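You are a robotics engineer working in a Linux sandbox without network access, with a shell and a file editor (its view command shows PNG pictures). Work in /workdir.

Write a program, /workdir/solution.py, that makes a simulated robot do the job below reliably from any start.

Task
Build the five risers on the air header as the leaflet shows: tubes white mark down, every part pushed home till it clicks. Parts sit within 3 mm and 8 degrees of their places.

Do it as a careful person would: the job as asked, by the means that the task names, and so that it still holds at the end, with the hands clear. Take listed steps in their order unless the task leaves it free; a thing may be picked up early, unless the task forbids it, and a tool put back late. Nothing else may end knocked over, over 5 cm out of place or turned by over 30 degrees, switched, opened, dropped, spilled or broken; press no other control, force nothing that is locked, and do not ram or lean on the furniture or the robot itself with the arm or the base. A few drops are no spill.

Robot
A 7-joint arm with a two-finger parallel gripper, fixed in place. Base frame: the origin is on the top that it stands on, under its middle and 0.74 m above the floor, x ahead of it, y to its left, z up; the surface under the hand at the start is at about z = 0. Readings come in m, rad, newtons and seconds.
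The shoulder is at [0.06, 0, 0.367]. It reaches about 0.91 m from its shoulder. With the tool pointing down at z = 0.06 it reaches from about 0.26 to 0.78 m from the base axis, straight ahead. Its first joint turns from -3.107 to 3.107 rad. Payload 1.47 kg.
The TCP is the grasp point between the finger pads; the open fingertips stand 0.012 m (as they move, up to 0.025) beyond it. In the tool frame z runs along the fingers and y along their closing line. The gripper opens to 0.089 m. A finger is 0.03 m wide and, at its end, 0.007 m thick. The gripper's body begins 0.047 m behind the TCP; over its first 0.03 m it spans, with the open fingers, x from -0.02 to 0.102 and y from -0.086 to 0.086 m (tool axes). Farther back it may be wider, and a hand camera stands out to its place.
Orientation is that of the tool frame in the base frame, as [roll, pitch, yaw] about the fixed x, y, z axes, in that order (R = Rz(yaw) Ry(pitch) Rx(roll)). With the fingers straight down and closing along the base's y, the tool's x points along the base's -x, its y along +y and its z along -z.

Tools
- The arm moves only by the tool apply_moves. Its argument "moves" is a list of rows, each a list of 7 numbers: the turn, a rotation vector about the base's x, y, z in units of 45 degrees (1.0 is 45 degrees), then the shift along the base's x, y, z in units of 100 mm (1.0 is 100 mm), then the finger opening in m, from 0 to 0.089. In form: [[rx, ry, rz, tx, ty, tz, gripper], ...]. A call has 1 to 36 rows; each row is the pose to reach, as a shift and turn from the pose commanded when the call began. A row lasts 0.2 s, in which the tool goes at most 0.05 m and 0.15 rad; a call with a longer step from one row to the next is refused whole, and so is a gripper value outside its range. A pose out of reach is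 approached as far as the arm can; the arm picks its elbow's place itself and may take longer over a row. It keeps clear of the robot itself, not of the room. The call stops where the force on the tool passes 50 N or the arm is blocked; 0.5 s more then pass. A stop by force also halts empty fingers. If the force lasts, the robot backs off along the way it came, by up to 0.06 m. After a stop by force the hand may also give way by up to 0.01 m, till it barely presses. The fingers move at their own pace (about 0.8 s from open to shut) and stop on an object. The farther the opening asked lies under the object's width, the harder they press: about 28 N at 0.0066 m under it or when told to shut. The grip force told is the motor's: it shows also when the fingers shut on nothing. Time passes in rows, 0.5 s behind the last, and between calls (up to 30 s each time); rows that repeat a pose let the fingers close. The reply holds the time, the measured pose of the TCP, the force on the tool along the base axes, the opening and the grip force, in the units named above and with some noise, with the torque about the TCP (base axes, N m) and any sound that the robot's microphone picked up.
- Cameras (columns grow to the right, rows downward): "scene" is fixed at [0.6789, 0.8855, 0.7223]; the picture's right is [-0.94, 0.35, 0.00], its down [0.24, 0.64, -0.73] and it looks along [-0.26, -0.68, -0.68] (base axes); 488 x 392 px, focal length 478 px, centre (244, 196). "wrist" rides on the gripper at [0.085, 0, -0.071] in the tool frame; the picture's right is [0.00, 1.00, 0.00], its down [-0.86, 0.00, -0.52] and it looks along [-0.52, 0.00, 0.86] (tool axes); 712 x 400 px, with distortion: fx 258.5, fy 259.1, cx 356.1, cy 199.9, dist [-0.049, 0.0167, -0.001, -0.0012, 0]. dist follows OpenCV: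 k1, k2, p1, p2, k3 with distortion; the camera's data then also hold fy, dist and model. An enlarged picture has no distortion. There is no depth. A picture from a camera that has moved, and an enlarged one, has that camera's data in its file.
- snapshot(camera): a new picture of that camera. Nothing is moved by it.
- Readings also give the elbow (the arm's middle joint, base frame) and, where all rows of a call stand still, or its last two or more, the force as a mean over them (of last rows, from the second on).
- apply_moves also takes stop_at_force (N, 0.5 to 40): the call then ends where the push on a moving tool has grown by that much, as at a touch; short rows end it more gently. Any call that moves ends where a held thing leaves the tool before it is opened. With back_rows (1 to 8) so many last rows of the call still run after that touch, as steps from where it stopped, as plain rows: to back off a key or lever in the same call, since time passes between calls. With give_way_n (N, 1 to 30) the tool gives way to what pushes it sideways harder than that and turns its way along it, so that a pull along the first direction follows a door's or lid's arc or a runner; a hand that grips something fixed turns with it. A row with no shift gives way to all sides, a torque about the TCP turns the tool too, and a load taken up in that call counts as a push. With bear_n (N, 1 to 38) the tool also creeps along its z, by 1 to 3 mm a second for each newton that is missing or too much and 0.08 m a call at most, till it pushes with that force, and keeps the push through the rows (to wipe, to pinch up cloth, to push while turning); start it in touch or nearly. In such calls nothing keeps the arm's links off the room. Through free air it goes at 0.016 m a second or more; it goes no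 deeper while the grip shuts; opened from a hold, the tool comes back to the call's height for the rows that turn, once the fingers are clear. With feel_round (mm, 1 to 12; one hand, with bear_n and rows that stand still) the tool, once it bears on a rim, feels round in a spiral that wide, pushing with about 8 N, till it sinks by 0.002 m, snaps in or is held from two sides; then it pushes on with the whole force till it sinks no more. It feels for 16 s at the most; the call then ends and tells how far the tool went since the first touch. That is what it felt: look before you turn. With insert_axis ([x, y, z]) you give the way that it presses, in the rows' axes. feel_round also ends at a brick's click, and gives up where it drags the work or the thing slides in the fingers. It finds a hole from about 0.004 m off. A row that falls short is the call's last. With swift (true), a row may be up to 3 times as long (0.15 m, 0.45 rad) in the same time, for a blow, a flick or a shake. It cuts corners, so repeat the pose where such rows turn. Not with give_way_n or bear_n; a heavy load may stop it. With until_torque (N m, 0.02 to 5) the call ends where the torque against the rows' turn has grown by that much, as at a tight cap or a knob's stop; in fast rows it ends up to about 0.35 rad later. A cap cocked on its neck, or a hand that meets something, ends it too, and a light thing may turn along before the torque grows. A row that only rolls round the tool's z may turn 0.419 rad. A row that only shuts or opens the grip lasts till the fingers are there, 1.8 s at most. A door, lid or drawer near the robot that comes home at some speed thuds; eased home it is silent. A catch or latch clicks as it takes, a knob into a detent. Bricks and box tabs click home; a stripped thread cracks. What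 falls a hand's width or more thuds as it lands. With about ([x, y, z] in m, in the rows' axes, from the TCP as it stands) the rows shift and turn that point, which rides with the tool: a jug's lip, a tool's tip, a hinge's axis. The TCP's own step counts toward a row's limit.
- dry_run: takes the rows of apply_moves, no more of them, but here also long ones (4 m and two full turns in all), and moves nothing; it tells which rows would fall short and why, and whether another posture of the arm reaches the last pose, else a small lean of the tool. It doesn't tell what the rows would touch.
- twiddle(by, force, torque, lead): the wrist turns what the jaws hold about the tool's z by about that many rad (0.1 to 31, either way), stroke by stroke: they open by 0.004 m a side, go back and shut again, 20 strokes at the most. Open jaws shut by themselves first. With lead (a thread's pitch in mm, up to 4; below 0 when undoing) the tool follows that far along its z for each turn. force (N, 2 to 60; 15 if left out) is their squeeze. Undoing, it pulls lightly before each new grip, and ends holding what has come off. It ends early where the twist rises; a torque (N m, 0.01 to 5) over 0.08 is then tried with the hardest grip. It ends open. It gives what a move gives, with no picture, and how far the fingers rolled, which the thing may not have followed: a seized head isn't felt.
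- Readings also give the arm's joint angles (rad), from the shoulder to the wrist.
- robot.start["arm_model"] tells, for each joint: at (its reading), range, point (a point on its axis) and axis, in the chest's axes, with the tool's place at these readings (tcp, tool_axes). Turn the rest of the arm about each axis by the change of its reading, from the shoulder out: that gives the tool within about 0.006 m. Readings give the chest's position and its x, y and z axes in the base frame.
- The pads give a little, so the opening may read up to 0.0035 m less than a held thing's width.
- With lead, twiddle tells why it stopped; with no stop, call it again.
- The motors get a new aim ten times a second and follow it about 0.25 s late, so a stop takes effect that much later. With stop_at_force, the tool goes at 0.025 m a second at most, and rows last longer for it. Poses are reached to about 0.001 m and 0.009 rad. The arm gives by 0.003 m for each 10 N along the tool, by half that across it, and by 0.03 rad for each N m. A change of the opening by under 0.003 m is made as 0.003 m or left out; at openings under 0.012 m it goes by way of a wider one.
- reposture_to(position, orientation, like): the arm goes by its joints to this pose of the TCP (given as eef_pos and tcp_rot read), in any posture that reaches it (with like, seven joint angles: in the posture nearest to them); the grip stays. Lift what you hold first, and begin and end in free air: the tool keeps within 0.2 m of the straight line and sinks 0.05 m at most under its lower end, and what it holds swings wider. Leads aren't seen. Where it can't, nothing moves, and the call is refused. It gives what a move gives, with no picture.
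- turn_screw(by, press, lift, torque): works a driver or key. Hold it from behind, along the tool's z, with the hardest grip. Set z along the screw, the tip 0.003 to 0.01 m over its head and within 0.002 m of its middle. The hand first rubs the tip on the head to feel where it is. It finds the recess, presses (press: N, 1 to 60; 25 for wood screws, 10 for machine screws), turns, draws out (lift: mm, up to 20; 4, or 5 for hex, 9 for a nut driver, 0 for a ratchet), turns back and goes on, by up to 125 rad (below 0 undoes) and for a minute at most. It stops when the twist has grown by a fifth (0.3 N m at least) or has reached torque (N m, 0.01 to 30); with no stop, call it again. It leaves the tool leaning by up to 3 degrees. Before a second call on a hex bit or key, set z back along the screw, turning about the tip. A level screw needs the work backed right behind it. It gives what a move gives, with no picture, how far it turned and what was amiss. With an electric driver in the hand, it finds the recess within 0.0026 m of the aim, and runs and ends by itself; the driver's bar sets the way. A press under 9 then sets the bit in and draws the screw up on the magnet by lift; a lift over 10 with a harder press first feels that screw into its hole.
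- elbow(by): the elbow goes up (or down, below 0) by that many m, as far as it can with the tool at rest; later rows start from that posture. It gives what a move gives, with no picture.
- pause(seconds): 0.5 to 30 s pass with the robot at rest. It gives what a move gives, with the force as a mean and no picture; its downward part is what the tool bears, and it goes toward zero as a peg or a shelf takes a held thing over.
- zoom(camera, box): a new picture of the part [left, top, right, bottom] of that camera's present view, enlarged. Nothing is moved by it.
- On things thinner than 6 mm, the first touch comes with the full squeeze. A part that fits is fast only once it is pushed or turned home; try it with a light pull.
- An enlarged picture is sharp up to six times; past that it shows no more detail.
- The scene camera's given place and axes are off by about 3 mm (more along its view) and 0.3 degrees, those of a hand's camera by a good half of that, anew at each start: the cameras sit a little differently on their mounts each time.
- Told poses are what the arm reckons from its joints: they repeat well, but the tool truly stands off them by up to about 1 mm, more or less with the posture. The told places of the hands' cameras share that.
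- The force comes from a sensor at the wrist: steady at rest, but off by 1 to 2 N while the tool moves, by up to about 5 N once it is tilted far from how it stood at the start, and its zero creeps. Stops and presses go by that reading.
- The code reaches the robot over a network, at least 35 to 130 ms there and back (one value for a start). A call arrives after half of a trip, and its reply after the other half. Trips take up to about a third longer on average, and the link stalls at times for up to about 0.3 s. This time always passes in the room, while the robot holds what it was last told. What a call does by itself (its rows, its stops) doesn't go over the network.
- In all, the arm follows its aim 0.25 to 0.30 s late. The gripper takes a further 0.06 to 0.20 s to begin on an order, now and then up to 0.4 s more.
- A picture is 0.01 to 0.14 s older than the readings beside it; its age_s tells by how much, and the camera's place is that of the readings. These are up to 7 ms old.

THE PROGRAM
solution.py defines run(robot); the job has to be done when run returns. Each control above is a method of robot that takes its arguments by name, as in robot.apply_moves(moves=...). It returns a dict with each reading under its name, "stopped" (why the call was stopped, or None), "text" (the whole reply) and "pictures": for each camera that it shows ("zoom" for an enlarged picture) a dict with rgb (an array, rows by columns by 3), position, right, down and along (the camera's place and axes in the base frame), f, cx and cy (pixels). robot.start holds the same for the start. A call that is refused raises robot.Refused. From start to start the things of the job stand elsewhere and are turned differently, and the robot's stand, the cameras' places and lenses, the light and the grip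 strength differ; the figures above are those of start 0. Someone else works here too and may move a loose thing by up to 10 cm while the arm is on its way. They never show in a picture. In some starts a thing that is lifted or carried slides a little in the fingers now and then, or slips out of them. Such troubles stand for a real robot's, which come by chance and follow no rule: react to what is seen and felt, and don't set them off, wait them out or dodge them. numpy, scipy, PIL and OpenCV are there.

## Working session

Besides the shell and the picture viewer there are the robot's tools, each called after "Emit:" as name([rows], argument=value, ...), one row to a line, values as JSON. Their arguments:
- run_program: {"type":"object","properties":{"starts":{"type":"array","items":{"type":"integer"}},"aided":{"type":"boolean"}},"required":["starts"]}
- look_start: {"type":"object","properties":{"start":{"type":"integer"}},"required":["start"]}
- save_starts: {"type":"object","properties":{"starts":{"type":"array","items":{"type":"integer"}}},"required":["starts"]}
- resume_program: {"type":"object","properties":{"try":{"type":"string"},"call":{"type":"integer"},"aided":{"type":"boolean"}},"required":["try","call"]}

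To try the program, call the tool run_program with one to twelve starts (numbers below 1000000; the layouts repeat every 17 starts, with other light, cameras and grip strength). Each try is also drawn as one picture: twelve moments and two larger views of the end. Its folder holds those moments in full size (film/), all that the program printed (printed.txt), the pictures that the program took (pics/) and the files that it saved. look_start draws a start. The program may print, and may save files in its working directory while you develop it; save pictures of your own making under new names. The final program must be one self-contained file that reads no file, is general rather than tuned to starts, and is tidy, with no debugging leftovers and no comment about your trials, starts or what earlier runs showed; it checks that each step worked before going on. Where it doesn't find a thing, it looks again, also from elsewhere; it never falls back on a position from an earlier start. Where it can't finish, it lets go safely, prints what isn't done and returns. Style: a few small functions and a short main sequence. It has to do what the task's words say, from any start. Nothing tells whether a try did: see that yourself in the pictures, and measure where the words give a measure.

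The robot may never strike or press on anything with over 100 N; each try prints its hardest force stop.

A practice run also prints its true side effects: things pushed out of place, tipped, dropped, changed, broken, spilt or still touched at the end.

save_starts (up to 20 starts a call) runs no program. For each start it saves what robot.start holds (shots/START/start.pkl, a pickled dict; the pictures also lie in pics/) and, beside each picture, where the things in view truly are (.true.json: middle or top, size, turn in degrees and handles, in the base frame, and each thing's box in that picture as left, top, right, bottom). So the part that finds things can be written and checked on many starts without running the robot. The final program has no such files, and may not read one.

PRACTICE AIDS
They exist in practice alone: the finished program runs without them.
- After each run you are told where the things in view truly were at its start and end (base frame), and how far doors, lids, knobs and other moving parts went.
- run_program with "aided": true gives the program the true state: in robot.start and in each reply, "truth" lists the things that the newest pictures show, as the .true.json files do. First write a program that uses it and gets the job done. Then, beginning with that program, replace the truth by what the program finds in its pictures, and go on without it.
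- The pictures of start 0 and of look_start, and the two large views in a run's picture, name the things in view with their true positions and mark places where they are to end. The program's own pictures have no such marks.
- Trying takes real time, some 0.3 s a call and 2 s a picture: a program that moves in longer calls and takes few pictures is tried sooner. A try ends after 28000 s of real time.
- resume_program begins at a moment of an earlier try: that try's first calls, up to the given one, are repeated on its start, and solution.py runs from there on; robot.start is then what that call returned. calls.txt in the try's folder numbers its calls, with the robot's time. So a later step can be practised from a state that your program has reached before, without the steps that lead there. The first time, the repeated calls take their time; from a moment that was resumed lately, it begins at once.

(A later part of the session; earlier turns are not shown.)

```bash
cd /workdir && cat src/70_job.py
```

```text
# ---------------------------------------------------------------- handling a part

JOINT_STIFFNESS = np.array([610, 610, 900, 900, 900, 550, 550])


def heading_error(pose, goal):
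    """The turn about its axis that gives a part the goal's heading."""
    return np.arctan2(pose[:3, 1] @ goal[:3, 0], pose[:3, 0] @ goal[:3, 0])


def headed_like(pose, seat):
    """The seat, turned about its axis to the heading of a pose."""
    return seat @ turn(Z, -heading_error(pose, seat))


def feel_to(arm, pose, force, pace=0.005):
    """Moves to a pose unless something is in the way; returns how far short the tool stays."""
    arm.move(pose, stop_at_force=force, pace=pace)
    return norm(between(arm.pose, pose)[:3])


def arm_has_room(arm, solids, tool):
    """Whether the arm's links stay clear when the tool moves straight to a nearby pose."""
    return arm_clearance(solids, links(follow(arm.q, tool)[0])) > -0.002


def stand_off(arm, shop, plan):
    """Brings the open hand before a part and looks at it; returns the tool's pose for gripping it."""
    part, before = plan.part, plan.part.pose
    arm.grip(plan.jaws[1])
    arm.travel(shop.solids(), plan.pick_q, before @ plan.grasp @ BACK)
    check_on(arm, shop, part)
    return part.pose @ turn(Z, heading_error(part.pose, before)) @ plan.grasp


def release(arm, shop, plan):
    """Opens the hand and backs off."""
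    arm.load = None
    shop.forget(plan.part)
    arm.grip(plan.jaws[1])
    feel_to(arm, arm.pose @ BACK, 10)


def let_go(arm, shop, plan, state):
    """Releases a part, and checks that it stays."""
    part = plan.part
    release(arm, shop, plan)
    part.pose = settled(part.kind, part.pose, shop.bench) if state == 'resting' else part.pose
    shop.loose, shop.astray, part.state = shop.loose + [part], None, state
    check_on(arm, shop, part)


def take_hold(arm, shop, plan, tool):
    """Goes in from the stand-off and grips the part."""
    part, (shut, wide) = plan.part, plan.jaws
    around = join(shop.solids(part), moved(part.pose, part.kind.handle))
    if not is_near(arm.pose, tool @ BACK, 0.014, 0.28) or hand_clearance(around, tool, wide) < 0:
        raise Setback(f'the {part.kind.name} has to be taken another way')
    if not arm_has_room(arm, around, tool):
        shop.forget(part)
        raise Setback(f'the arm has to come at the {part.kind.name} afresh')
    if not is_near(arm.pose, tool @ BACK, 0.0025, 0.035):
        feel_to(arm, tool @ BACK, 5)
    if feel_to(arm, tool, 5) > 0.0025 or not 0.7 * shut < arm.grip(0) < wide - 0.002:
        release(arm, shop, plan)
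        raise Setback(f'the {part.kind.name} could not be gripped')
    shop.forget(part)
    centred = shift(tool[:3, 1] * (tool[:3, 1] @ between(tool, arm.pose)[:3]))
    arm.load, part.pose, part.state = part, centred @ part.pose, 'held'


def carry(arm, shop, tool, q):
    """Takes the held part to just above where it is with the tool at a pose."""
    arm.travel(shop.solids(), q, lifted(tool, tool @ inv(arm.pose) @ arm.load.pose))


def lay_down(arm, shop, tool, q):
    carry(arm, shop, tool, q)
    feel_to(arm, tool, 4, pace=0.003)


@contextlib.contextmanager
def holding(arm, shop, plan):
    """Picks a part up; it goes back where it was unless it is left elsewhere."""
    state, tool = plan.part.state, stand_off(arm, shop, plan)
    take_hold(arm, shop, plan, tool)
    if feel_to(arm, lifted(tool, plan.part.pose), 15) > 0.005:
        let_go(arm, shop, plan, state)
        raise Setback(f'the {plan.part.kind.name} does not come free')
    q = arm.q
    try:
        yield
    finally:
        if arm.load:
            lay_down(arm, shop, tool, q)
            let_go(arm, shop, plan, state)


def aim(arm, shop, riser):
    """Looks at the held part and at the riser; returns the tool's pose that puts the part nearly home."""
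    part, top = arm.load, shop.fast[riser][-1]
    held, below = inspect(arm, shop, part), inspect(arm, shop, top)
    part.pose = part.pose if held is None else held
    aside = np.zeros(3) if below is None else between(top.pose, below)[:3] * (1, 1, 0)
    seat = shift(aside) @ NEARLY_HOME @ shop.seat(riser)
    tool = headed_like(part.pose, seat) @ inv(part.pose) @ arm.pose
    if part.pose[2, 2] < 0.8 or hand_clearance(shop.solids(), shift(0.003 * Z) @ tool, arm.reply['opening']) < 0:
        raise Setback(f'the {part.kind.name} sits badly in the fingers')
    if not arm_has_room(arm, shop.solids(), tool):
        raise Setback('the arm has to come at the riser afresh')
    return tool


def insert(arm, shop, riser):
    """Slides the held part nearly home; after a miss it aims nearer or farther, which the camera judges least well."""
    part = arm.load
    for farther in (0, 0.004, -0.004):
        tool = aim(arm, shop, riser)
        tool = shift(farther * unit((part.middle - (arm.pose @ arm.camera)[:3, 3]) * (1, 1, 0))) @ tool
        feel_to(arm, shift((part.kind.sink + 0.002) * Z) @ tool, 5)
        slack = min(0.003, part.kind.sink / 4)
        if feel_to(arm, tool, 4, pace=0.002) > slack:
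            arm.nudge(np.zeros(6), rest=1, bear_n=10, feel_round=4, insert_axis=[0, 0, -1])
        left = between(arm.pose, tool)[:3]
        if norm(left[:2]) < 0.005 and left[2] > -slack:
            part.pose = SEATED @ headed_like(part.pose, shop.seat(riser))
            return
        feel_to(arm, shift(0.03 * Z) @ arm.pose, 15)
        feel_to(arm, lifted(tool, part.pose), 10)
    part.misses += 1
    raise Setback(f'the {part.kind.name} does not go in')


def face_front(arm, shop, part, seat):
    """Turns a seated valve until its handle faces the front."""
    for _ in range(3):
        plan = plan_twist(shop.solids(part), part, heading_error(part.pose, seat), arm.q)
        if plan is None:
            break
        tool = stand_off(arm, shop, plan)
        if abs(heading_error(part.pose, seat)) > 0.04:
            take_hold(arm, shop, plan, tool)
            arm.nudge(np.r_[0, 0, 0, heading_error(part.pose, seat) * Z], until_torque=0.6)
            let_go(arm, shop, plan, 'seated')
        if abs(heading_error(part.pose, seat)) < 0.06:
            return
    raise Setback(f'the {part.kind.name} could not be turned to the front')


def bear_down(arm, idle, clicks):
    """From a touch, presses straight down, harder and harder, until a click is heard; then eases off."""
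    touch, total = arm.pose, np.zeros(6)
    for push in (13, 21, 28, 34, 39, 43, 44, 44):
        j, force = jacobian(links(arm.q)), np.array(arm.reply.get('mean force', arm.reply['contact_force'])) - idle
        slip = between(arm.pose, touch)
        if arm.clicks > clicks or force[2] > 41 or norm(slip[:3]) > 0.008:
            break
        step = (j / JOINT_STIFFNESS @ j.T)[:, :3] @ (force - push * Z) + 0.5 * slip * (1, 1, 0, 1, 1, 1)
        total += step
        if arm.nudge(step, rest=2, pace=0.003)['stopped']:
            return
    arm.nudge(-total, pace=0.005)


def stand_over(arm, shop, part, seat):
    """Brings the shut fingertips over a seated part; returns the tool's pose for touching it when it is home."""
    poses = seat @ turn(Z, circle(24))
    on_top = shift((part.kind.length + fingertip(0)) * Z) @ DOWNWARD
    solids, tools = shop.solids(part), poses @ on_top
    costs = stance_costs(solids, tools, (0, 0)) + 0.3 * norm(between(arm.pose, tools)[:, 3:], axis=1)
    stance = best_stance(solids, poses, on_top, costs, (0, 0), arm.q)
    if stance is None:
        raise Setback(f'the {part.kind.name} cannot be reached from above')
    arm.grip(0)
    arm.travel(shop.solids(), stance[2][2], lifted(tools[stance[1]], seat))
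    return tools[stance[1]]


def press(arm, shop, part, seat):
    """Presses a seated part home; one that does not click is taken to be upside down or cocked."""
    clicks = arm.clicks
    tool, idle = stand_over(arm, shop, part, seat), arm.force()
    touched = arm.move(shift(-0.006 * Z) @ tool, stop_at_force=3, pace=0.002)['stopped']
    proud = arm.pose[2, 3] - tool[2, 3]
    if touched and proud < 0.005:
        bear_down(arm, idle, clicks)
    arm.move(lifted(tool, seat))
    if not touched:
        shop.forget(part)
        raise Setback(f'the {part.kind.name} is not on its riser')
    if arm.clicks == clicks:
        part.pose, part.state = shift((proud - SEATED[2, 3]) * Z) @ headed_like(part.pose, seat), 'resting'
        if proud < 0.005 and (part.kind.mark or len(part.kind.handle)):
            part.pose = part.pose @ part.kind.end_for_end
        else:
            part.misses = 2
        raise Setback(f'the {part.kind.name} does not click')


# ---------------------------------------------------------------- the job

def drag_clear(arm, shop, parts):
    """Draws the first of the parts that the fingertips can get at towards open table."""
    for part in parts:
        plan = plan_drag(shop.solids(part), part, arm.q)
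        if plan:
            q, tool, way = plan
            arm.grip(0)
            arm.travel(shop.solids(), q, tool @ BACK)
            shop.forget(part)
            feel_to(arm, tool, 5)
            feel_to(arm, shift(-0.014 * Z) @ tool, 5, pace=0.002)
            arm.nudge(np.zeros(6), rest=3, bear_n=8, insert_axis=[0, 0, -1])
            arm.nudge(np.r_[way, 0, 0, 0], pace=0.004, bear_n=8, insert_axis=[0, 0, -1])
            feel_to(arm, shift(0.02 * Z) @ arm.pose @ BACK, 10)
            return
    shop.forget(parts[0])
    raise Setback(f'the {parts[0].kind.name} cannot be reached')


def move_aside(arm, shop, parts):
    """Lays one of the parts, or else a neighbour, on a free spot where it is easy to take; failing that, drags one."""
    parts = parts + [other for other in shop.loose if other not in parts and other.distance(parts[0]) < 0.07]
    for part, height in itertools.product(parts, (0.0015, 0.009, 0.017)):
        grasps = firm_grasps(part.kind) + rough_grasps(shop.solids(part), part)
        plan = plan_move(shop.solids(part), part, grasps, shop.lay_bys(part, height), arm.q)
        if plan:
            with holding(arm, shop, plan):
                lay_down(arm, shop, plan.place, plan.place_q)
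                return release(arm, shop, plan)
    return drag_clear(arm, shop, parts)


def shut_in(arm, shop):
    """The loose parts that could not be fetched from beside or beyond the finished risers."""
    risers = moved(shop.bench, join(*[moved(port, rod(0, 140, 22)) for port in PORTS]))
    near = [part for part in shop.loose if part.pose[2, 2] < 0.9
            and distances(risers, np.linspace(part.middle + 0.06 * Z, SHOULDER, 30)).min() < 0.07]
    return [part for part in near if not plan_move(join(shop.solids(part), risers), part, firm_grasps(part.kind),
                                                   shop.lay_bys(part, 0.0015), arm.q)]


def fetch(arm, shop, riser):
    """Seats the riser's next part and returns it; or only brings one within easy reach, and returns None."""
    home = Part(shop.to_come(riser)[0], shop.seat(riser))
    parts = sorted((part for part in shop.loose if part.kind is home.kind), key=home.distance)
    if not parts:
        raise Setback(f'no {home.kind.name} is to be seen')
    if home.distance(parts[0]) < 0.02:
        parts = parts[:1]
        if parts[0].state == 'seated' and parts[0].pose[2, 2] > 0.9:
            return parts[0]
    goals = NEARLY_HOME @ home.pose @ turn(Z, circle(24))
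    for part in parts:
        plan = part.misses < 2 and plan_move(shop.solids(part), part, firm_grasps(part.kind), goals, arm.q)
        if plan:
            with holding(arm, shop, plan):
                carry(arm, shop, plan.place, plan.place_q)
                insert(arm, shop, riser)
                let_go(arm, shop, plan, 'seated')
            return part
    return move_aside(arm, shop, parts)


def add_part(arm, shop, riser):
    """Makes the next part of a riser fast, or takes a step towards that."""
    clicks, seat = arm.clicks, shop.seat(riser)
    try:
        part = fetch(arm, shop, riser)
        if part and arm.clicks == clicks and len(part.kind.handle):
            face_front(arm, shop, part, seat)
        if part and arm.clicks == clicks:
            press(arm, shop, part, seat)
    finally:
        if arm.clicks > clicks:
            shop.fasten(riser)


def set_down(arm):
    """Lowers whatever is in the hand until it touches, and lets it go."""
    arm.load = None
    for _ in range(4):
        if feel_to(arm, shift(-0.15 * Z) @ arm.pose, 4) > 0.005:
            break
    arm.grip(arm.reply['opening'] + 0.010)
    feel_to(arm, arm.pose @ BACK, 10)


def attempt(step, arm, *arguments):
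    """Runs a step and returns its result; after a setback, says so, frees the hand and returns None."""
    try:
        return step(arm, *arguments)
    except (Setback, arm.robot.Refused, np.linalg.LinAlgError) as setback:
        print('setback:', setback)
    if arm.load:
        attempt(set_down, arm)


def take_stock(arm, shop):
    """Finds the missing parts, and makes room along the header."""
    attempt(search, arm, shop)
    while shop.clearings < 10 and (parts := shut_in(arm, shop)):
        shop.clearings += 1
        attempt(move_aside, arm, shop, parts)
        attempt(search, arm, shop)


def survey(arm):
    """Finds the bench and the parts."""
    shop = measure_bench(arm, find_workplace(arm))
    pick_out(shop, [view for spot in shop.vantages()[:5] for view in look_over(arm, shop, spot)])
    shop.surveyed = True
    take_stock(arm, shop)
    return shop


def build(arm, shop):
    """Works upward, always on the riser whose next part ends lowest, so that the hand has room."""
    tries = collections.Counter()

    def turn_of(riser):
        top = shop.seat(riser)[2, 3] + shop.to_come(riser)[0].length
        return top + 0.05 * max(0, tries[riser, len(shop.fast[riser])] - 4)

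    while waiting := [riser for riser in shop.unfinished() if tries[riser, len(shop.fast[riser])] < 12]:
        riser = min(waiting, key=turn_of)
        kind = shop.to_come(riser)[0]
        if shop.missing() and (shop.astray or all(part.kind is not kind for part in shop.loose)):
            take_stock(arm, shop)
        tries[riser, len(shop.fast[riser])] += 1 if any(part.kind is kind for part in shop.loose) else 5
        attempt(add_part, arm, shop, riser)


def stand_clear(arm, shop):
    arm.overlook(shop.solids(), shop.bench[:3, 3] + 0.2 * Z, 0.22, 0)


def run(robot):
    arm = Arm(robot)
    shop = attempt(survey, arm) or attempt(survey, arm)
    if shop is None:
        print('not done: nothing was built')
        return
    build(arm, shop)
    attempt(stand_clear, arm, shop)
    for riser in shop.unfinished():
        print(f'not done on port {riser + 1}:', ', '.join(kind.name for kind in shop.to_come(riser)))
```

```bash
cd /workdir && cat src/65_shop.py; cat dev/hook.py; cat mk.sh; ls runs | tail -5
```

```text
# ---------------------------------------------------------------- what is known of the workplace

class Shop:
    """Where the bench and the leaflet are, which parts are loose, and which are fast on each riser's port."""

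    def __init__(self, bench, leaflet):
        self.leaflet = moved(inv(bench) @ leaflet, LEAFLET)
        self.surveyed, self.astray, self.clearings = False, None, 0
        self.anchor(bench)

    def anchor(self, bench):
        self.bench, self.loose = bench, [Part(KINDS[name], bench @ slot, 'racked') for name, slot in RACK]
        self.fast = [[Part(PORT, bench @ port @ shift(-PORT.length * Z), 'fast')] for port in PORTS]

    def parts(self):
        return sum(self.fast, self.loose)

    def solids(self, without=None):
        """All that the robot must keep clear of."""
        unknown = NOTHING if self.surveyed else box(-330, 480, -250, 280, 0, 60)
        fixed = moved(self.bench, join(HEADER, BOARDS, PEGS, TABLE, ROOM, self.leaflet, unknown))
        return join(STAND, fixed, *[moved(part.pose, part.kind.hull) for part in self.parts() if part is not without])

    def scenery(self):
        """The fixed things that may hide a part, or look like one."""
        return join(STAND, moved(self.bench, join(HEADER, ROOM[1:3], self.leaflet[:1])))

    def vantages(self):
        """Spots of the table to look at; the first five cover the places where the parts are laid out."""
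        return apply(self.bench, np.array([(x, y, 0) for x, y in VANTAGES]))

    def unfinished(self):
        return [riser for riser in range(len(RISERS)) if self.to_come(riser)]

    def to_come(self, riser):
        return [KINDS[name] for name in RISERS[riser][len(self.fast[riser]) - 1:]]

    def seat(self, riser):
        """The pose that the riser's next part has when it is home."""
        top = self.fast[riser][-1]
        return top.pose @ shift((top.kind.length - self.to_come(riser)[0].sink) * Z)

    def missing(self):
        """The kinds that are still needed and whose place is not known."""
        needed = collections.Counter(kind for riser in self.unfinished() for kind in self.to_come(riser))
        return list((needed - collections.Counter(part.kind for part in self.loose)).elements())

    def berths(self):
        """The parts that would stand in the rack's empty slots and on the unfinished risers."""
        parts = [Part(KINDS[name], self.bench @ slot, 'racked') for name, slot in RACK]
        for riser in self.unfinished():
            kind, seat = self.to_come(riser)[0], self.seat(riser)
            parts += [Part(kind, SEATED @ seat, 'seated'), Part(kind, shift(kind.sink * Z) @ seat)]
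        return [part for part in parts if all(part.distance(other) > 0.02 for other in self.loose)]

    def forget(self, part):
        """The part's place is no longer certain; the next search begins where it was last."""
        self.loose, self.astray = [other for other in self.loose if other is not part], part

    def fasten(self, riser):
        """The riser's next part has clicked."""
        part = Part(self.to_come(riser)[0], self.seat(riser), 'fast')
        self.loose = [other for other in self.loose if other.kind is not part.kind or other.distance(part) > 0.02]
        self.fast[riser].append(part)

    def lay_bys(self, part, height):
        """Poses for a part lying at a height over two free and handy spots of the table."""
        spots = apply(self.bench, np.mgrid[-0.2:0.44:0.02, -0.15:0.2:0.02, 0:1].reshape(3, -1).T)
        solids = join(above_table(self.solids(part)), moved(self.bench, box(-165, 165, -40, 40, 0, 100)))
        room = np.minimum(distances(solids, spots + 0.01 * Z).min(0), distances(solids, spots + 0.2 * Z).min(0) - 0.08)
        merit = np.minimum(room, 0.08) - 0.3 * np.abs(norm((spots - SHOULDER)[:, :2], axis=1) - 0.5)
        lying = shift(height * Z) @ part.kind.resting(circle(12))[0]
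        lying[:, :2, 3] -= (lying @ part.kind.middle)[:, :2, 3]
        best = np.argsort(-merit - 0.01 * RANDOM.random(len(spots)))[:2]
        return (shift(spots[best, None]) @ lying).reshape(-1, 4, 4)


# ---------------------------------------------------------------- looking

WHOLE = np.array([0.5, 0.5]), 1
# How far a part may be shifted and turned from where it is thought to be: as a rule, and at worst.
PLAY = {'racked': [(0.001, 0.001, 0.0003, 0.005, 0.005, 0.005)],
        'resting': [(0.002, 0.002, 0.0003, 0.01, 0.01, 0.08), (0.004, 0.004, 0.002, 0.06, 0.06, 0.15)],
        'held': [(0.0015, 0.0003, 0.0015, 0.01, 0.04, 0.01), (0.005, 0.0005, 0.005, 0.03, 0.15, 0.03)],
        'seated': [(0.0008, 0.0008, 0.001, 0.01, 0.01, 0.03)],
        'fast': [(0.001, 0.001, 0.0002, 0.002, 0.002, 0.002)]}


def find_workplace(arm):
    """The bench and the leaflet, roughly; the arm goes elsewhere, high over the table, until they show."""
    for heading in (-0.9, 0, 0.9, None):
        for camera in ('scene', 'wrist'):
            view = arm.picture(camera, *WHOLE)
            bench, bench_score = find_bench(view)
            leaflet, leaflet_score = find_leaflet(view, bench)
            if bench_score > 0.65 and leaflet_score > 0.55:
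                return Shop(bench, leaflet)
        if heading is not None:
            spot = apply(turn(Z, heading), np.array([(0.45, 0, 0.3)]))[0]
            arm.overlook(join(STAND, box(-1500, 1500, -1500, 1500, -200, 280)), spot, 0.25, 0)
    raise Setback('the header and the leaflet are not to be seen')


def measure_bench(arm, shop):
    """Measures the header, and the camera's place on the hand, from close views of the ports."""
    arm.overlook(shop.solids(), shop.bench[:3, 3], 0.33, 0)
    bench, score = find_bench(arm.picture('wrist', *WHOLE))
    if score > 0.6 and np.abs(between(shop.bench, bench)).max() < 0.06:
        shop.anchor(bench)
    ports, shots = [(shop.bench @ port)[:3, 3] for port in PORTS], []
    for _ in range(4):
        arm.overlook(shop.solids(), ports[2], 0.22, 0.4, [tool for tool, _ in shots])
        shots += [(arm.pose, arm.close_up(port, 0.07)) for port in ports]
    bench, camera, weight = calibrate(shots, shop.bench, arm.camera)
    if weight < 100:
        raise Setback('the ports could not be measured')
    arm.camera = camera
    shop.anchor(bench)
    return shop


def in_line(solids, eye, part, reach, margin):
    """The solids near the lines from an eye to a part, drawn out by a factor."""
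    aims = apply(part.pose, np.outer((0, 0.5, 1), part.kind.length * Z))
    return solids[distances(solids, np.linspace(eye, eye + reach * (aims - eye), 60).reshape(-1, 3)).min(1) < margin]


def sighting(arm, shop, views, part):
    """The pose, near a part's, at which views from one place show it best, and how well, up to 1."""
    kind, eye, axes = part.kind, views[0].eye, arm.pose[:3, :3] if part is arm.load else np.eye(3)
    others = [other.rods for other in shop.parts() + [arm.load] if other not in (part, None)]
    others = in_line(join(moved(shop.bench, RACK_TOP), *others), eye, part, 2, kind.radius + 0.008)
    scenery = shop.scenery()
    for view in views:
        view.explain(in_line(scenery[~scenery['round']], eye, part, 0.85, 0.002), 0)
    pose, share = part.pose, -1
    for play in PLAY[part.state]:
        if share < 0.4:
            found = best_fit(views, kind, part.pose, play, axes, others)
            pose, share = found if found[1] > share + 0.1 else (pose, share)
    if share < 0.15 or part.state == 'fast':
        return pose, share
    if len(kind.handle):
        pose = fit(views, kind, with_handle(views, kind, pose, others), PLAY[part.state][0], axes, others)[0]
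    return by_mark(views, kind, pose, 0.04), share


def inspect(arm, shop, part):
    """A part's pose from a close look; None if it is not where it is thought to be."""
    pose, share = sighting(arm, shop, [arm.close_up(part.middle, part.kind.length + 0.04)], part)
    return pose if share > 0.15 else None


def check_on(arm, shop, part):
    """Corrects a loose part's pose from a close look."""
    pose = inspect(arm, shop, part)
    if pose is None:
        shop.forget(part)
        raise Setback(f'the {part.kind.name} is not where it was thought to be')
    part.pose = pose


def look_over(arm, shop, spot, lean=0.0, earlier=()):
    """Views of the table round a spot; parts that are gone are forgotten, and parts found in a berth are noted."""
    try:
        arm.overlook(shop.solids(), spot, 0.33 - 0.1 * lean, lean, earlier)
    except Setback:
        return []
    views = arm.panorama()
    for part in shop.loose + shop.berths():
        near, known = [view for view in views if view.shows(part.middle)], part in shop.loose
        aslant = unit(views[0].eye - part.middle)[2] < 0.94
        if near and (known or aslant and part.kind in shop.missing()):
            pose, share = sighting(arm, shop, near, part)
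            if known and share < 0.08 and agreement(near, part)[1] < -0.2:
                shop.loose.remove(part)
            elif not known and share > 0.35 and agreement(near, Part(part.kind, pose))[1] > 0.25:
                shop.loose.append(Part(part.kind, pose, part.state))
    return views


def pick_out(shop, views):
    """Notes the missing parts that the views show; a valve that has hardly moved keeps its way round."""
    for view in views:
        view.explain(join(shop.scenery(), *[part.rods for part in shop.parts()]), 0.0025)
    for part in detect(views, shop.missing(), shop.bench, shop.surveyed):
        last = shop.astray
        if last and len(part.kind.handle) and part.distance(last) < 0.03 and part.pose[:3, 2] @ last.pose[:3, 2] < 0:
            part.pose = part.pose @ part.kind.end_for_end
        shop.loose.append(part)


def search(arm, shop):
    """Looks at one spot after another, from three sides, until every part that is needed has been found."""
    spots = shop.vantages()
    if shop.astray:
        last = shop.astray.middle * (1, 1, 0)
        spots = [last, *sorted(spots, key=lambda spot: norm(spot - last))]
    arm.grip(FULL_OPENING)
    for spot in spots:
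        views, stands = [], []
        while shop.missing() and len(stands) < 3:
            views += look_over(arm, shop, spot, 0.55 if stands else 0, stands)
            stands.append(arm.pose)
        pick_out(shop, views)
    shop.astray = None




# ---- dev hooks
import signal, time, pickle, traceback
signal.alarm(4500)
np.set_printoptions(precision=3, suppress=True, linewidth=220)
T0 = time.time(); CALLS = [0]; ARM = [None]
def log(*a): print('%4.0f %3d' % (time.time() - T0, CALLS[0]), *a, file=open('log.txt', 'a'))
print_ = print
def mm(v): return str((np.asarray(v) * 1000).round(1))
def tw(v): return mm(v[:3]) + str(np.degrees(v[3:]).round(1))
_init = View.__init__
def init(self, picture, pose): _init(self, picture, pose); self.raw = picture
View.__init__ = init
_picture = Arm.picture
SHOTS = [0]; TAG = ['']; LASTV = [None]
def picture(self, camera, middle, zoom):
    v = _picture(self, camera, middle, zoom); CALLS[0] += 1
    p = dict(v.raw); p['png'] = cv2.imencode('.png', p.pop('rgb'))[1]
    v.number = SHOTS[0]; LASTV[0] = v
    pickle.dump(dict(p, tool=self.pose, q=self.q, view=v.pose, tag=TAG[0], opening=self.reply['opening']), open('v%03d.pkl' % SHOTS[0], 'wb')); SHOTS[0] += 1
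    return v
Arm.picture = picture
_trace = Arm.trace
def trace(self, corners, pose):
    ok = _trace(self, corners, pose)
    if not ok: log('  TRACE FAILED at', self.q, 'goal', corners[-1], len(corners), self.reply['stopped'])
    return ok
Arm.trace = trace
_note = Arm.note
KNOWN = ('time', 'eef_pos', 'tcp_rot', 'contact_force', 'torque', 'opening', 'grip_force', 'joint angles', 'elbow', 'chest position', 'chest axes', "joints allow a turn about the tool's z of", 'mean force', 'mean torque')
def note(self, reply):
    CALLS[0] += 1; ARM[0] = self
    extra = [l for l in reply['text'].split('\n') if l.split(':')[0] not in KNOWN and 'stops so' not in l and l.strip()]
    if extra or TAG[0] in ('bear_down', 'insert', 'take_hold', 'let_go', 'lay_down', 'drag_clear'):
        log('    %s t=%.0f' % (TAG[0], reply['time']), mm(reply['eef_pos']), 'F', reply.get('mean force', reply['contact_force']), 'T', reply['torque'], 'o', reply['opening'], str(extra)[:260] if extra else '')
    PEAK[0] = max(PEAK[0], reply['contact_force'][2])
    return _note(self, reply)
Arm.note = note
def tagged(name, before=None, after=None):
    f = globals()[name]
    def g(*a, **k):
        old = TAG[0]; TAG[0] = name
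        try:
            s = before(*a, **k) if before else None
            r = f(*a, **k)
            if after: after(s, r, *a, **k)
            return r
        except Setback as e:
            if name in ('add_part', 'search', 'survey'): log('SETBACK in', name, e)
            raise
        except Exception as e:
            if name in ('add_part', 'search', 'survey', 'run'): log('EXC', traceback.format_exc())
            raise
        finally: TAG[0] = old
    globals()[name] = g
def desc(plan):
    g = plan.grasp; T = plan.part.pose @ g
    return '%s at %s b%.0f sk%.0f t%.0f r%.0f cost %.1f jaws %s' % (plan.part.kind.name, mm(plan.part.middle), np.degrees(np.arccos(np.clip(-g[2, 2], -1, 1))) * (1 if g[2, 0] <= 1e-6 else -1), np.degrees(np.arcsin(np.clip(g[2, 1], -1, 1))), np.degrees(np.arccos(np.clip(-T[2, 2], -1, 1))), np.degrees(np.arcsin(T[2, 1])), plan.cost, mm(plan.jaws))
_sighting = sighting
def sighting(arm, shop, views, part):
    pose, share = _sighting(arm, shop, views, part)
    axes = arm.pose[:3, :3] if part is arm.load else np.eye(3)
    d = between(part.pose @ part.kind.middle, pose @ part.kind.middle); v = views[0]
    if TAG[0] not in ('search', 'survey'):
        log('  look v%03d' % v.number, part.state, part.kind.name, tw(np.r_[d[:3] @ axes, d[3:] @ axes]), 'share %.2f' % share)
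        pickle.dump(dict(name=part.kind.name, old=part.pose, new=pose, share=share, state=part.state, held=part is arm.load, bench=shop.bench, leaflet=shop.leaflet,
                         others=[(p.kind.name, p.pose) for p in shop.parts() + [arm.load] if p not in (part, None)]), open('i%03d.pkl' % v.number, 'wb'))
    elif (share < 0.12) == (part in shop.loose) and (share < 0.12 or share > 0.27):
        log('  sight v%03d' % v.number, 'known' if part in shop.loose else 'berth', part.state, part.kind.name, mm(part.middle), 'share %.2f' % share)
    return pose, share
_detect = detect
def detect(views, wanted, bench, fallen):
    t = time.time(); found = _detect(views, wanted, bench, fallen)
    if views and wanted: log('  detect v%03d-v%03d' % (views[0].number, views[-1].number), [k.name for k in wanted][:3], '%.0f s' % (time.time() - t))
    if found: log('  found', '; '.join('%s %s t%.0f' % (p.kind.name, (p.middle * 1000).round().astype(int), np.degrees(np.arccos(np.clip(p.pose[2, 2], -1, 1)))) for p in found))
    return found
def save(shop, arm): pickle.dump(dict(bench=shop.bench, leaflet=shop.leaflet, camera=arm.camera, q=arm.q, loose=[(p.kind.name, p.pose, p.state) for p in shop.loose], fast=[[(p.kind.name, p.pose) for p in r] for r in shop.fast]), open('s%03d.pkl' % CALLS[0], 'wb'))
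tagged('add_part', lambda arm, shop, riser: (save(shop, arm), log('== P%d' % (riser + 1), shop.to_come(riser)[0].name)))
tagged('stand_off', lambda arm, shop, plan: log('  go for', desc(plan)))
tagged('take_hold', None, lambda s, r, arm, shop, plan, tool: log('  held, opening', arm.reply['opening']))
tagged('move_aside', lambda arm, shop, parts: (save(shop, arm), log('  move aside', [p.kind.name for p in parts])))
tagged('search', lambda arm, shop: (save(shop, arm), log('search', [k.name for k in shop.missing()] if shop.surveyed else '')), lambda s, r, arm, shop: shop.missing() and log('  still missing', [k.name for k in shop.missing()]))
tagged('measure_bench', None, lambda s, r, arm, shop: log('bench', mm(shop.bench[:3, 3])))
tagged('face_front', lambda arm, shop, part, seat: log('  twist %.0f' % np.degrees(heading_error(part.pose, seat))), lambda s, r, arm, shop, part, seat: log('  twisted to %.1f' % np.degrees(heading_error(part.pose, seat))))
AIM = [None]
tagged('aim', None, lambda s, r, *a: AIM.__setitem__(0, (r, CALLS[0])))
tagged('insert', None, lambda s, r, arm, shop, riser: log('  in', 'direct' if CALLS[0] - AIM[0][1] == 2 else 'FELT', mm(between(AIM[0][0], arm.pose)[:3]), 'F', arm.reply['contact_force']))
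PEAK = [0]
tagged('bear_down', lambda arm, idle, clicks: (PEAK.__setitem__(0, 0), arm.pose)[1], lambda s, r, arm, idle, clicks: log('  pressed from z', mm(s[2, 3]), 'peak %.0f' % PEAK[0], 'click' if arm.clicks > clicks else 'NO CLICK'))
_cal = calibrate
def calibrate(*a):
    r = _cal(*a); log('cal weight %.0f' % r[2]); return r
tagged('build', None, lambda s, r, arm, shop: (save(shop, arm), log('END', [len(shop.to_come(r)) for r in range(5)], 'sim %.0f' % arm.reply['time'])))
for n in ('survey', 'lay_down', 'let_go', 'carry', 'press', 'run', 'set_down'): tagged(n)
DROP = DROPRATE
DICE = np.random.default_rng(int(time.time() * 1000) % 100000); FUSE = [None]; DROPPED = set(); STEP = [None]
def _armed(s, r, arm, shop, plan, tool):
    if STEP[0] not in DROPPED and plan.place is not None and DICE.random() < DROP * (1.5 if 'tube' in plan.part.kind.name else 1): FUSE[0] = DICE.integers(1, 7)
tagged('take_hold', None, _armed)
tagged('fetch', lambda arm, shop, riser: STEP.__setitem__(0, (riser, len(shop.fast[riser]))))
_note2 = Arm.note
def note2(self, reply):
    r = _note2(self, reply)
    if FUSE[0] is not None:
        FUSE[0] -= 1
        if self.load is None or FUSE[0] == 0 or TAG[0] == 'insert':
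            FUSE[0] = None
            if self.load:
                DROPPED.add(STEP[0]); log('  DROP (practice)', self.load.kind.name, mm(self.load.middle))
                self.robot.apply_moves(moves=[[0] * 6 + [min(0.089, reply['opening'] + 0.008)]] * 4)
                r = _note2(self, self.robot.apply_moves(moves=[[0] * 6 + [0.0]]))
    return r
Arm.note = note2
tagged('drag_clear', lambda arm, shop, parts: (save(shop, arm), log('  drag', [p.kind.name for p in parts])))
STATE = RESUMESTATE
if STATE:
    def survey(arm):
        S = pickle.loads(bytes.fromhex(STATE)); shop = Shop(S['bench'], S['bench']); shop.leaflet = S['leaflet']; shop.surveyed = True
        ALL = dict(KINDS, port=PORT); arm.camera = S['camera']
        shop.loose = [Part(KINDS[n], p, s) for n, p, s in S['loose']]; shop.fast = [[Part(ALL[n], p, 'fast') for n, p in r] for r in S['fast']]
        take_stock(arm, shop)
        return shop
    _arm_init = Arm.__init__
    def arm_init(self, robot):
        robot.start['pictures'] = {c: robot.snapshot(camera=c)['pictures'][c] for c in ('scene', 'wrist')}
        _arm_init(self, robot)
    Arm.__init__ = arm_init
    def build(arm, shop): pass
_swing = Arm.swing
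def swing(self, q, pose):
    try: return _swing(self, q, pose)
    except self.robot.Refused as e:
        log('  REFUSED', TAG[0], 'from', self.q.round(2), 'to', q.round(2), mm(pose[:3, 3]), str(e)[:200]); raise
Arm.swing = swing
#!/bin/sh
cd /workdir && python - "$@" <<'PY'
import sys,glob
a=sys.argv[1:]
s=''.join(open(f).read() for f in sorted(glob.glob('src/*.py')))+open('dev/hook.py').read()
s=s.replace('DROPRATE',a[0] if a else '0').replace('signal.alarm(4500)','signal.alarm(7000)').replace('RESUMESTATE',repr(open(a[1],'rb').read().hex()) if len(a)>1 else 'None')
open('solution.py','w').write(s)
PY
python -m py_compile solution.py && wc -l solution.py
048_start5011
048_start5012
049_start5009
049_start5010
049_start5012
```

```bash
cd /workdir && grep -n "REFUSED\|TRACE FAILED\|SETBACK\|== P\|go for" runs/049_start5012/log.txt | cut -c1-260 | awk 'NR<400' | grep -n -B2 -A1 "SETBACK" | head -80; echo; grep -c REFUSED runs/04[579]_*/log.txt
```

```text
32-134: 262 287   REFUSED stand_off from [-2.1   0.59  1.28  2.79  1.38 -0.85  2.13] to [-2.45  0.99  1.5   2.88  1.67 -1.    2.27] [ 131.8 -190.2   98.1] it found no way there; nothing moved
33-135: 262 287   TRACE FAILED at [-2.096  0.592  1.283  2.789  1.379 -0.846  2.131] goal [-2.452  0.992  1.502  2.878  1.675 -0.996  2.265] 2 None
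34:136: 262 287 SETBACK in add_part the arm would not take the way planned
35-137: 262 287 == P1 green valve
--
55-157: 264 288   REFUSED stand_off from [-2.09  0.59  1.28  2.79  1.38 -0.84  2.12] to [-2.45  0.99  1.5   2.88  1.67 -1.    2.27] [ 131.8 -190.2   98.1] it found no way there; nothing moved
56-158: 264 288   TRACE FAILED at [-2.094  0.592  1.281  2.786  1.384 -0.845  2.124] goal [-2.452  0.992  1.502  2.878  1.675 -0.996  2.265] 2 None
57:159: 264 288 SETBACK in add_part the arm would not take the way planned
58-160: 264 288 == P1 green valve
--
78-180: 266 289   REFUSED stand_off from [-2.09  0.59  1.28  2.79  1.38 -0.84  2.12] to [-2.45  0.99  1.5   2.88  1.67 -1.    2.27] [ 131.8 -190.2   98.1] it found no way there; nothing moved
79-181: 266 289   TRACE FAILED at [-2.094  0.592  1.281  2.786  1.384 -0.845  2.124] goal [-2.452  0.992  1.502  2.878  1.675 -0.996  2.265] 2 None
80:182: 266 289 SETBACK in add_part the arm would not take the way planned
81-183: 266 289 == P1 green valve
--
101-203: 268 290   REFUSED stand_off from [-2.09  0.59  1.28  2.79  1.38 -0.84  2.12] to [-2.45  0.99  1.5   2.88  1.67 -1.    2.27] [ 131.8 -190.2   98.1] it found no way there; nothing moved
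102-204: 268 290   TRACE FAILED at [-2.094  0.592  1.281  2.786  1.384 -0.845  2.124] goal [-2.452  0.992  1.502  2.878  1.675 -0.996  2.265] 2 None
103:205: 268 290 SETBACK in add_part the arm would not take the way planned
104-206: 268 290 == P1 green valve
--
124-226: 270 291   REFUSED stand_off from [-2.09  0.59  1.28  2.79  1.38 -0.84  2.12] to [-2.45  0.99  1.5   2.88  1.67 -1.    2.27] [ 131.8 -190.2   98.1] it found no way there; nothing moved
125-227: 270 291   TRACE FAILED at [-2.094  0.592  1.281  2.786  1.384 -0.845  2.124] goal [-2.452  0.992  1.502  2.878  1.675 -0.996  2.265] 2 None
126:228: 270 291 SETBACK in add_part the arm would not take the way planned
127-229: 270 291 == P5 white valve
--
151-462: 667 699 == P5 silencer
152-463: 667 699   go for silencer at [ 362.8 -297.5    9.8] b75 sk0 t20 r0 cost 3.7 jaws [20.8 30.8]
153:469: 681 715 SETBACK in add_part the part slipped out of the fingers
154-473: 697 743 == P5 silencer
--
156-495: 738 784 == P2 coupler
157-496: 739 784   go for coupler at [ 436.  -235.3   11.9] b75 sk0 t20 r0 cost 5.5 jaws [19.4 29.4]
158:502: 759 804 SETBACK in add_part the part slipped out of the fingers
159-506: 779 833 == P2 coupler

runs/045_start21/log.txt:0
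runs/045_start24/log.txt:0
runs/045_start27/log.txt:0
runs/045_start28/log.txt:0
runs/045_start32/log.txt:0
runs/045_start37/log.txt:0
runs/045_start57/log.txt:0
runs/045_start64/log.txt:0
runs/047_start18/log.txt:0
runs/047_start19/log.txt:0
runs/047_start25/log.txt:0
runs/047_start29/log.txt:0
runs/047_start31/log.txt:0
runs/047_start33/log.txt:0
runs/047_start34/log.txt:0
runs/047_start38/log.txt:0
runs/047_start39/log.txt:0
runs/047_start43/log.txt:0
runs/047_start74/log.txt:0
runs/047_start81/log.txt:0
runs/049_start5009/log.txt:0
runs/049_start5010/log.txt:0
runs/049_start5012/log.txt:81
```

```bash
cd /workdir && grep "REFUSED\|TRACE FAILED" runs/049_start5012/log.txt | cut -c1-300 | head -70
```

```text
 262 287   REFUSED stand_off from [-2.1   0.59  1.28  2.79  1.38 -0.85  2.13] to [-2.45  0.99  1.5   2.88  1.67 -1.    2.27] [ 131.8 -190.2   98.1] it found no way there; nothing moved
 262 287   REFUSED stand_off from [-2.1   0.59  1.28  2.79  1.38 -0.85  2.13] to [-2.29  0.82  1.41  2.83  1.53 -0.95  2.18] [ 140.8 -246.5  100.9] it found no way there; nothing moved
 262 287   REFUSED stand_off from [-2.1   0.59  1.28  2.79  1.38 -0.85  2.13] to [-2.21  0.74  1.36  2.8   1.45 -0.93  2.14] [ 150.7 -276.   108.6] it found no way there; nothing moved
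 262 287   REFUSED stand_off from [-2.1   0.59  1.28  2.79  1.38 -0.85  2.13] to [-2.45  0.99  1.5   2.88  1.67 -1.    2.27] [ 131.8 -190.2   98.1] it found no way there; nothing moved
 262 287   TRACE FAILED at [-2.096  0.592  1.283  2.789  1.379 -0.846  2.131] goal [-2.452  0.992  1.502  2.878  1.675 -0.996  2.265] 3 None
 262 287   REFUSED stand_off from [-2.1   0.59  1.28  2.79  1.38 -0.85  2.13] to [-2.45  0.99  1.5   2.88  1.67 -1.    2.27] [ 131.8 -190.2   98.1] it found no way there; nothing moved
 262 287   REFUSED stand_off from [-2.1   0.59  1.28  2.79  1.38 -0.85  2.13] to [-2.27  0.79  1.39  2.83  1.53 -0.92  2.2 ] [ 140.  -245.9   99.4] it found no way there; nothing moved
 262 287   REFUSED stand_off from [-2.1   0.59  1.28  2.79  1.38 -0.85  2.13] to [-2.18  0.69  1.34  2.81  1.45 -0.88  2.16] [ 150.  -275.6  107.4] it found no way there; nothing moved
 262 287   REFUSED stand_off from [-2.1   0.59  1.28  2.79  1.38 -0.85  2.13] to [-2.45  0.99  1.5   2.88  1.67 -1.    2.27] [ 131.8 -190.2   98.1] it found no way there; nothing moved
 262 287   TRACE FAILED at [-2.096  0.592  1.283  2.789  1.379 -0.846  2.131] goal [-2.452  0.992  1.502  2.878  1.675 -0.996  2.265] 2 None
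 262 287   REFUSED stand_off from [-2.1   0.59  1.28  2.79  1.38 -0.85  2.13] to [-2.45  0.99  1.5   2.88  1.67 -1.    2.27] [ 131.8 -190.2   98.1] it found no way there; nothing moved
 262 287   REFUSED stand_off from [-2.1   0.59  1.28  2.79  1.38 -0.85  2.13] to [-2.27  0.79  1.39  2.83  1.53 -0.92  2.2 ] [ 140.  -245.9   99.4] it found no way there; nothing moved
 262 287   REFUSED stand_off from [-2.1   0.59  1.28  2.79  1.38 -0.85  2.13] to [-2.18  0.69  1.34  2.81  1.45 -0.88  2.16] [ 150.  -275.6  107.4] it found no way there; nothing moved
 262 287   REFUSED stand_off from [-2.1   0.59  1.28  2.79  1.38 -0.85  2.13] to [-2.45  0.99  1.5   2.88  1.67 -1.    2.27] [ 131.8 -190.2   98.1] it found no way there; nothing moved
 262 287   TRACE FAILED at [-2.096  0.592  1.283  2.789  1.379 -0.846  2.131] goal [-2.452  0.992  1.502  2.878  1.675 -0.996  2.265] 2 None
 262 287   REFUSED stand_off from [-2.1   0.59  1.28  2.79  1.38 -0.85  2.13] to [-2.45  0.99  1.5   2.88  1.67 -1.    2.27] [ 131.8 -190.2   98.1] it found no way there; nothing moved
 262 287   REFUSED stand_off from [-2.1   0.59  1.28  2.79  1.38 -0.85  2.13] to [-2.27  0.79  1.39  2.83  1.53 -0.92  2.2 ] [ 140.  -245.9   99.4] it found no way there; nothing moved
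 262 287   REFUSED stand_off from [-2.1   0.59  1.28  2.79  1.38 -0.85  2.13] to [-2.18  0.69  1.34  2.81  1.45 -0.88  2.16] [ 150.  -275.6  107.4] it found no way there; nothing moved
 262 287   REFUSED stand_off from [-2.1   0.59  1.28  2.79  1.38 -0.85  2.13] to [-2.45  0.99  1.5   2.88  1.67 -1.    2.27] [ 131.8 -190.2   98.1] it found no way there; nothing moved
 262 287   TRACE FAILED at [-2.096  0.592  1.283  2.789  1.379 -0.846  2.131] goal [-2.452  0.992  1.502  2.878  1.675 -0.996  2.265] 2 None
 263 288   REFUSED stand_off from [-2.09  0.59  1.28  2.79  1.38 -0.84  2.12] to [-2.45  0.99  1.5   2.88  1.67 -1.    2.27] [ 131.8 -190.2   98.1] it found no way there; nothing moved
 263 288   REFUSED stand_off from [-2.09  0.59  1.28  2.79  1.38 -0.84  2.12] to [-2.27  0.79  1.39  2.83  1.53 -0.92  2.19] [ 140.  -245.8   99.3] it found no way there; nothing moved
 263 288   REFUSED stand_off from [-2.09  0.59  1.28  2.79  1.38 -0.84  2.12] to [-2.18  0.69  1.34  2.81  1.46 -0.88  2.16] [ 149.9 -275.5  107.2] it found no way there; nothing moved
 263 288   REFUSED stand_off from [-2.09  0.59  1.28  2.79  1.38 -0.84  2.12] to [-2.45  0.99  1.5   2.88  1.67 -1.    2.27] [ 131.8 -190.2   98.1] it found no way there; nothing moved
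 263 288   TRACE FAILED at [-2.094  0.592  1.281  2.786  1.384 -0.845  2.124] goal [-2.452  0.992  1.502  2.878  1.675 -0.996  2.265] 2 None
 264 288   REFUSED stand_off from [-2.09  0.59  1.28  2.79  1.38 -0.84  2.12] to [-2.45  0.99  1.5   2.88  1.67 -1.    2.27] [ 131.8 -190.2   98.1] it found no way there; nothing moved
 264 288   REFUSED stand_off from [-2.09  0.59  1.28  2.79  1.38 -0.84  2.12] to [-2.27  0.79  1.39  2.83  1.53 -0.92  2.19] [ 140.  -245.8   99.3] it found no way there; nothing moved
 264 288   REFUSED stand_off from [-2.09  0.59  1.28  2.79  1.38 -0.84  2.12] to [-2.18  0.69  1.34  2.81  1.46 -0.88  2.16] [ 149.9 -275.5  107.2] it found no way there; nothing moved
 264 288   REFUSED stand_off from [-2.09  0.59  1.28  2.79  1.38 -0.84  2.12] to [-2.45  0.99  1.5   2.88  1.67 -1.    2.27] [ 131.8 -190.2   98.1] it found no way there; nothing moved
 264 288   TRACE FAILED at [-2.094  0.592  1.281  2.786  1.384 -0.845  2.124] goal [-2.452  0.992  1.502  2.878  1.675 -0.996  2.265] 2 None
 264 288   REFUSED stand_off from [-2.09  0.59  1.28  2.79  1.38 -0.84  2.12] to [-2.45  0.99  1.5   2.88  1.67 -1.    2.27] [ 131.8 -190.2   98.1] it found no way there; nothing moved
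 264 288   REFUSED stand_off from [-2.09  0.59  1.28  2.79  1.38 -0.84  2.12] to [-2.27  0.79  1.39  2.83  1.53 -0.92  2.19] [ 140.  -245.8   99.3] it found no way there; nothing moved
 264 288   REFUSED stand_off from [-2.09  0.59  1.28  2.79  1.38 -0.84  2.12] to [-2.18  0.69  1.34  2.81  1.46 -0.88  2.16] [ 149.9 -275.5  107.2] it found no way there; nothing moved
 264 288   REFUSED stand_off from [-2.09  0.59  1.28  2.79  1.38 -0.84  2.12] to [-2.45  0.99  1.5   2.88  1.67 -1.    2.27] [ 131.8 -190.2   98.1] it found no way there; nothing moved
 264 288   TRACE FAILED at [-2.094  0.592  1.281  2.786  1.384 -0.845  2.124] goal [-2.452  0.992  1.502  2.878  1.675 -0.996  2.265] 2 None
 264 288   REFUSED stand_off from [-2.09  0.59  1.28  2.79  1.38 -0.84  2.12] to [-2.45  0.99  1.5   2.88  1.67 -1.    2.27] [ 131.8 -190.2   98.1] it found no way there; nothing moved
 264 288   REFUSED stand_off from [-2.09  0.59  1.28  2.79  1.38 -0.84  2.12] to [-2.27  0.79  1.39  2.83  1.53 -0.92  2.19] [ 140.  -245.8   99.3] it found no way there; nothing moved
 264 288   REFUSED stand_off from [-2.09  0.59  1.28  2.79  1.38 -0.84  2.12] to [-2.18  0.69  1.34  2.81  1.46 -0.88  2.16] [ 149.9 -275.5  107.2] it found no way there; nothing moved
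 264 288   REFUSED stand_off from [-2.09  0.59  1.28  2.79  1.38 -0.84  2.12] to [-2.45  0.99  1.5   2.88  1.67 -1.    2.27] [ 131.8 -190.2   98.1] it found no way there; nothing moved
 264 288   TRACE FAILED at [-2.094  0.592  1.281  2.786  1.384 -0.845  2.124] goal [-2.452  0.992  1.502  2.878  1.675 -0.996  2.265] 2 None
 265 289   REFUSED stand_off from [-2.09  0.59  1.28  2.79  1.38 -0.84  2.12] to [-2.45  0.99  1.5   2.88  1.67 -1.    2.27] [ 131.8 -190.2   98.1] it found no way there; nothing moved
 265 289   REFUSED stand_off from [-2.09  0.59  1.28  2.79  1.38 -0.84  2.12] to [-2.27  0.79  1.39  2.83  1.53 -0.92  2.19] [ 140.  -245.8   99.3] it found no way there; nothing moved
 265 289   REFUSED stand_off from [-2.09  0.59  1.28  2.79  1.38 -0.84  2.12] to [-2.18  0.69  1.34  2.81  1.46 -0.88  2.16] [ 149.9 -275.5  107.2] it found no way there; nothing moved
 265 289   REFUSED stand_off from [-2.09  0.59  1.28  2.79  1.38 -0.84  2.12] to [-2.45  0.99  1.5   2.88  1.67 -1.    2.27] [ 131.8 -190.2   98.1] it found no way there; nothing moved
 265 289   TRACE FAILED at [-2.094  0.592  1.281  2.786  1.384 -0.845  2.124] goal [-2.452  0.992  1.502  2.878  1.675 -0.996  2.265] 2 None
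 265 289   REFUSED stand_off from [-2.09  0.59  1.28  2.79  1.38 -0.84  2.12] to [-2.45  0.99  1.5   2.88  1.67 -1.    2.27] [ 131.8 -190.2   98.1] it found no way there; nothing moved
 265 289   REFUSED stand_off from [-2.09  0.59  1.28  2.79  1.38 -0.84  2.12] to [-2.27  0.79  1.39  2.83  1.53 -0.92  2.19] [ 140.  -245.8   99.3] it found no way there; nothing moved
 266 289   REFUSED stand_off from [-2.09  0.59  1.28  2.79  1.38 -0.84  2.12] to [-2.18  0.69  1.34  2.81  1.46 -0.88  2.16] [ 149.9 -275.5  107.2] it found no way there; nothing moved
 266 289   REFUSED stand_off from [-2.09  0.59  1.28  2.79  1.38 -0.84  2.12] to [-2.45  0.99  1.5   2.88  1.67 -1.    2.27] [ 131.8 -190.2   98.1] it found no way there; nothing moved
 266 289   TRACE FAILED at [-2.094  0.592  1.281  2.786  1.384 -0.845  2.124] goal [-2.452  0.992  1.502  2.878  1.675 -0.996  2.265] 2 None
 266 289   REFUSED stand_off from [-2.09  0.59  1.28  2.79  1.38 -0.84  2.12] to [-2.45  0.99  1.5   2.88  1.67 -1.    2.27] [ 131.8 -190.2   98.1] it found no way there; nothing moved
 266 289   REFUSED stand_off from [-2.09  0.59  1.28  2.79  1.38 -0.84  2.12] to [-2.27  0.79  1.39  2.83  1.53 -0.92  2.19] [ 140.  -245.8   99.3] it found no way there; nothing moved
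 266 289   REFUSED stand_off from [-2.09  0.59  1.28  2.79  1.38 -0.84  2.12] to [-2.18  0.69  1.34  2.81  1.46 -0.88  2.16] [ 149.9 -275.5  107.2] it found no way there; nothing moved
 266 289   REFUSED stand_off from [-2.09  0.59  1.28  2.79  1.38 -0.84  2.12] to [-2.45  0.99  1.5   2.88  1.67 -1.    2.27] [ 131.8 -190.2   98.1] it found no way there; nothing moved
 266 289   TRACE FAILED at [-2.094  0.592  1.281  2.786  1.384 -0.845  2.124] goal [-2.452  0.992  1.502  2.878  1.675 -0.996  2.265] 2 None
 266 289   REFUSED stand_off from [-2.09  0.59  1.28  2.79  1.38 -0.84  2.12] to [-2.45  0.99  1.5   2.88  1.67 -1.    2.27] [ 131.8 -190.2   98.1] it found no way there; nothing moved
 266 289   REFUSED stand_off from [-2.09  0.59  1.28  2.79  1.38 -0.84  2.12] to [-2.27  0.79  1.39  2.83  1.53 -0.92  2.19] [ 140.  -245.8   99.3] it found no way there; nothing moved
 266 289   REFUSED stand_off from [-2.09  0.59  1.28  2.79  1.38 -0.84  2.12] to [-2.18  0.69  1.34  2.81  1.46 -0.88  2.16] [ 149.9 -275.5  107.2] it found no way there; nothing moved
 266 289   REFUSED stand_off from [-2.09  0.59  1.28  2.79  1.38 -0.84  2.12] to [-2.45  0.99  1.5   2.88  1.67 -1.    2.27] [ 131.8 -190.2   98.1] it found no way there; nothing moved
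 266 289   TRACE FAILED at [-2.094  0.592  1.281  2.786  1.384 -0.845  2.124] goal [-2.452  0.992  1.502  2.878  1.675 -0.996  2.265] 2 None
 267 290   REFUSED stand_off from [-2.09  0.59  1.28  2.79  1.38 -0.84  2.12] to [-2.45  0.99  1.5   2.88  1.67 -1.    2.27] [ 131.8 -190.2   98.1] it found no way there; nothing moved
 267 290   REFUSED stand_off from [-2.09  0.59  1.28  2.79  1.38 -0.84  2.12] to [-2.27  0.79  1.39  2.83  1.53 -0.92  2.19] [ 140.  -245.8   99.3] it found no way there; nothing moved
 267 290   REFUSED stand_off from [-2.09  0.59  1.28  2.79  1.38 -0.84  2.12] to [-2.18  0.69  1.34  2.81  1.46 -0.88  2.16] [ 149.9 -275.5  107.2] it found no way there; nothing moved
 267 290   REFUSED stand_off from [-2.09  0.59  1.28  2.79  1.38 -0.84  2.12] to [-2.45  0.99  1.5   2.88  1.67 -1.    2.27] [ 131.8 -190.2   98.1] it found no way there; nothing moved
 267 290   TRACE FAILED at [-2.094  0.592  1.281  2.786  1.384 -0.845  2.124] goal [-2.452  0.992  1.502  2.878  1.675 -0.996  2.265] 2 None
 267 290   REFUSED stand_off from [-2.09  0.59  1.28  2.79  1.38 -0.84  2.12] to [-2.45  0.99  1.5   2.88  1.67 -1.    2.27] [ 131.8 -190.2   98.1] it found no way there; nothing moved
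 267 290   REFUSED stand_off from [-2.09  0.59  1.28  2.79  1.38 -0.84  2.12] to [-2.27  0.79  1.39  2.83  1.53 -0.92  2.19] [ 140.  -245.8   99.3] it found no way there; nothing moved
 267 290   REFUSED stand_off from [-2.09  0.59  1.28  2.79  1.38 -0.84  2.12] to [-2.18  0.69  1.34  2.81  1.46 -0.88  2.16] [ 149.9 -275.5  107.2] it found no way there; nothing moved
 267 290   REFUSED stand_off from [-2.09  0.59  1.28  2.79  1.38 -0.84  2.12] to [-2.45  0.99  1.5   2.88  1.67 -1.    2.27] [ 131.8 -190.2   98.1] it found no way there; nothing moved
 267 290   TRACE FAILED at [-2.094  0.592  1.281  2.786  1.384 -0.845  2.124] goal [-2.452  0.992  1.502  2.878  1.675 -0.996  2.265] 2 None
```

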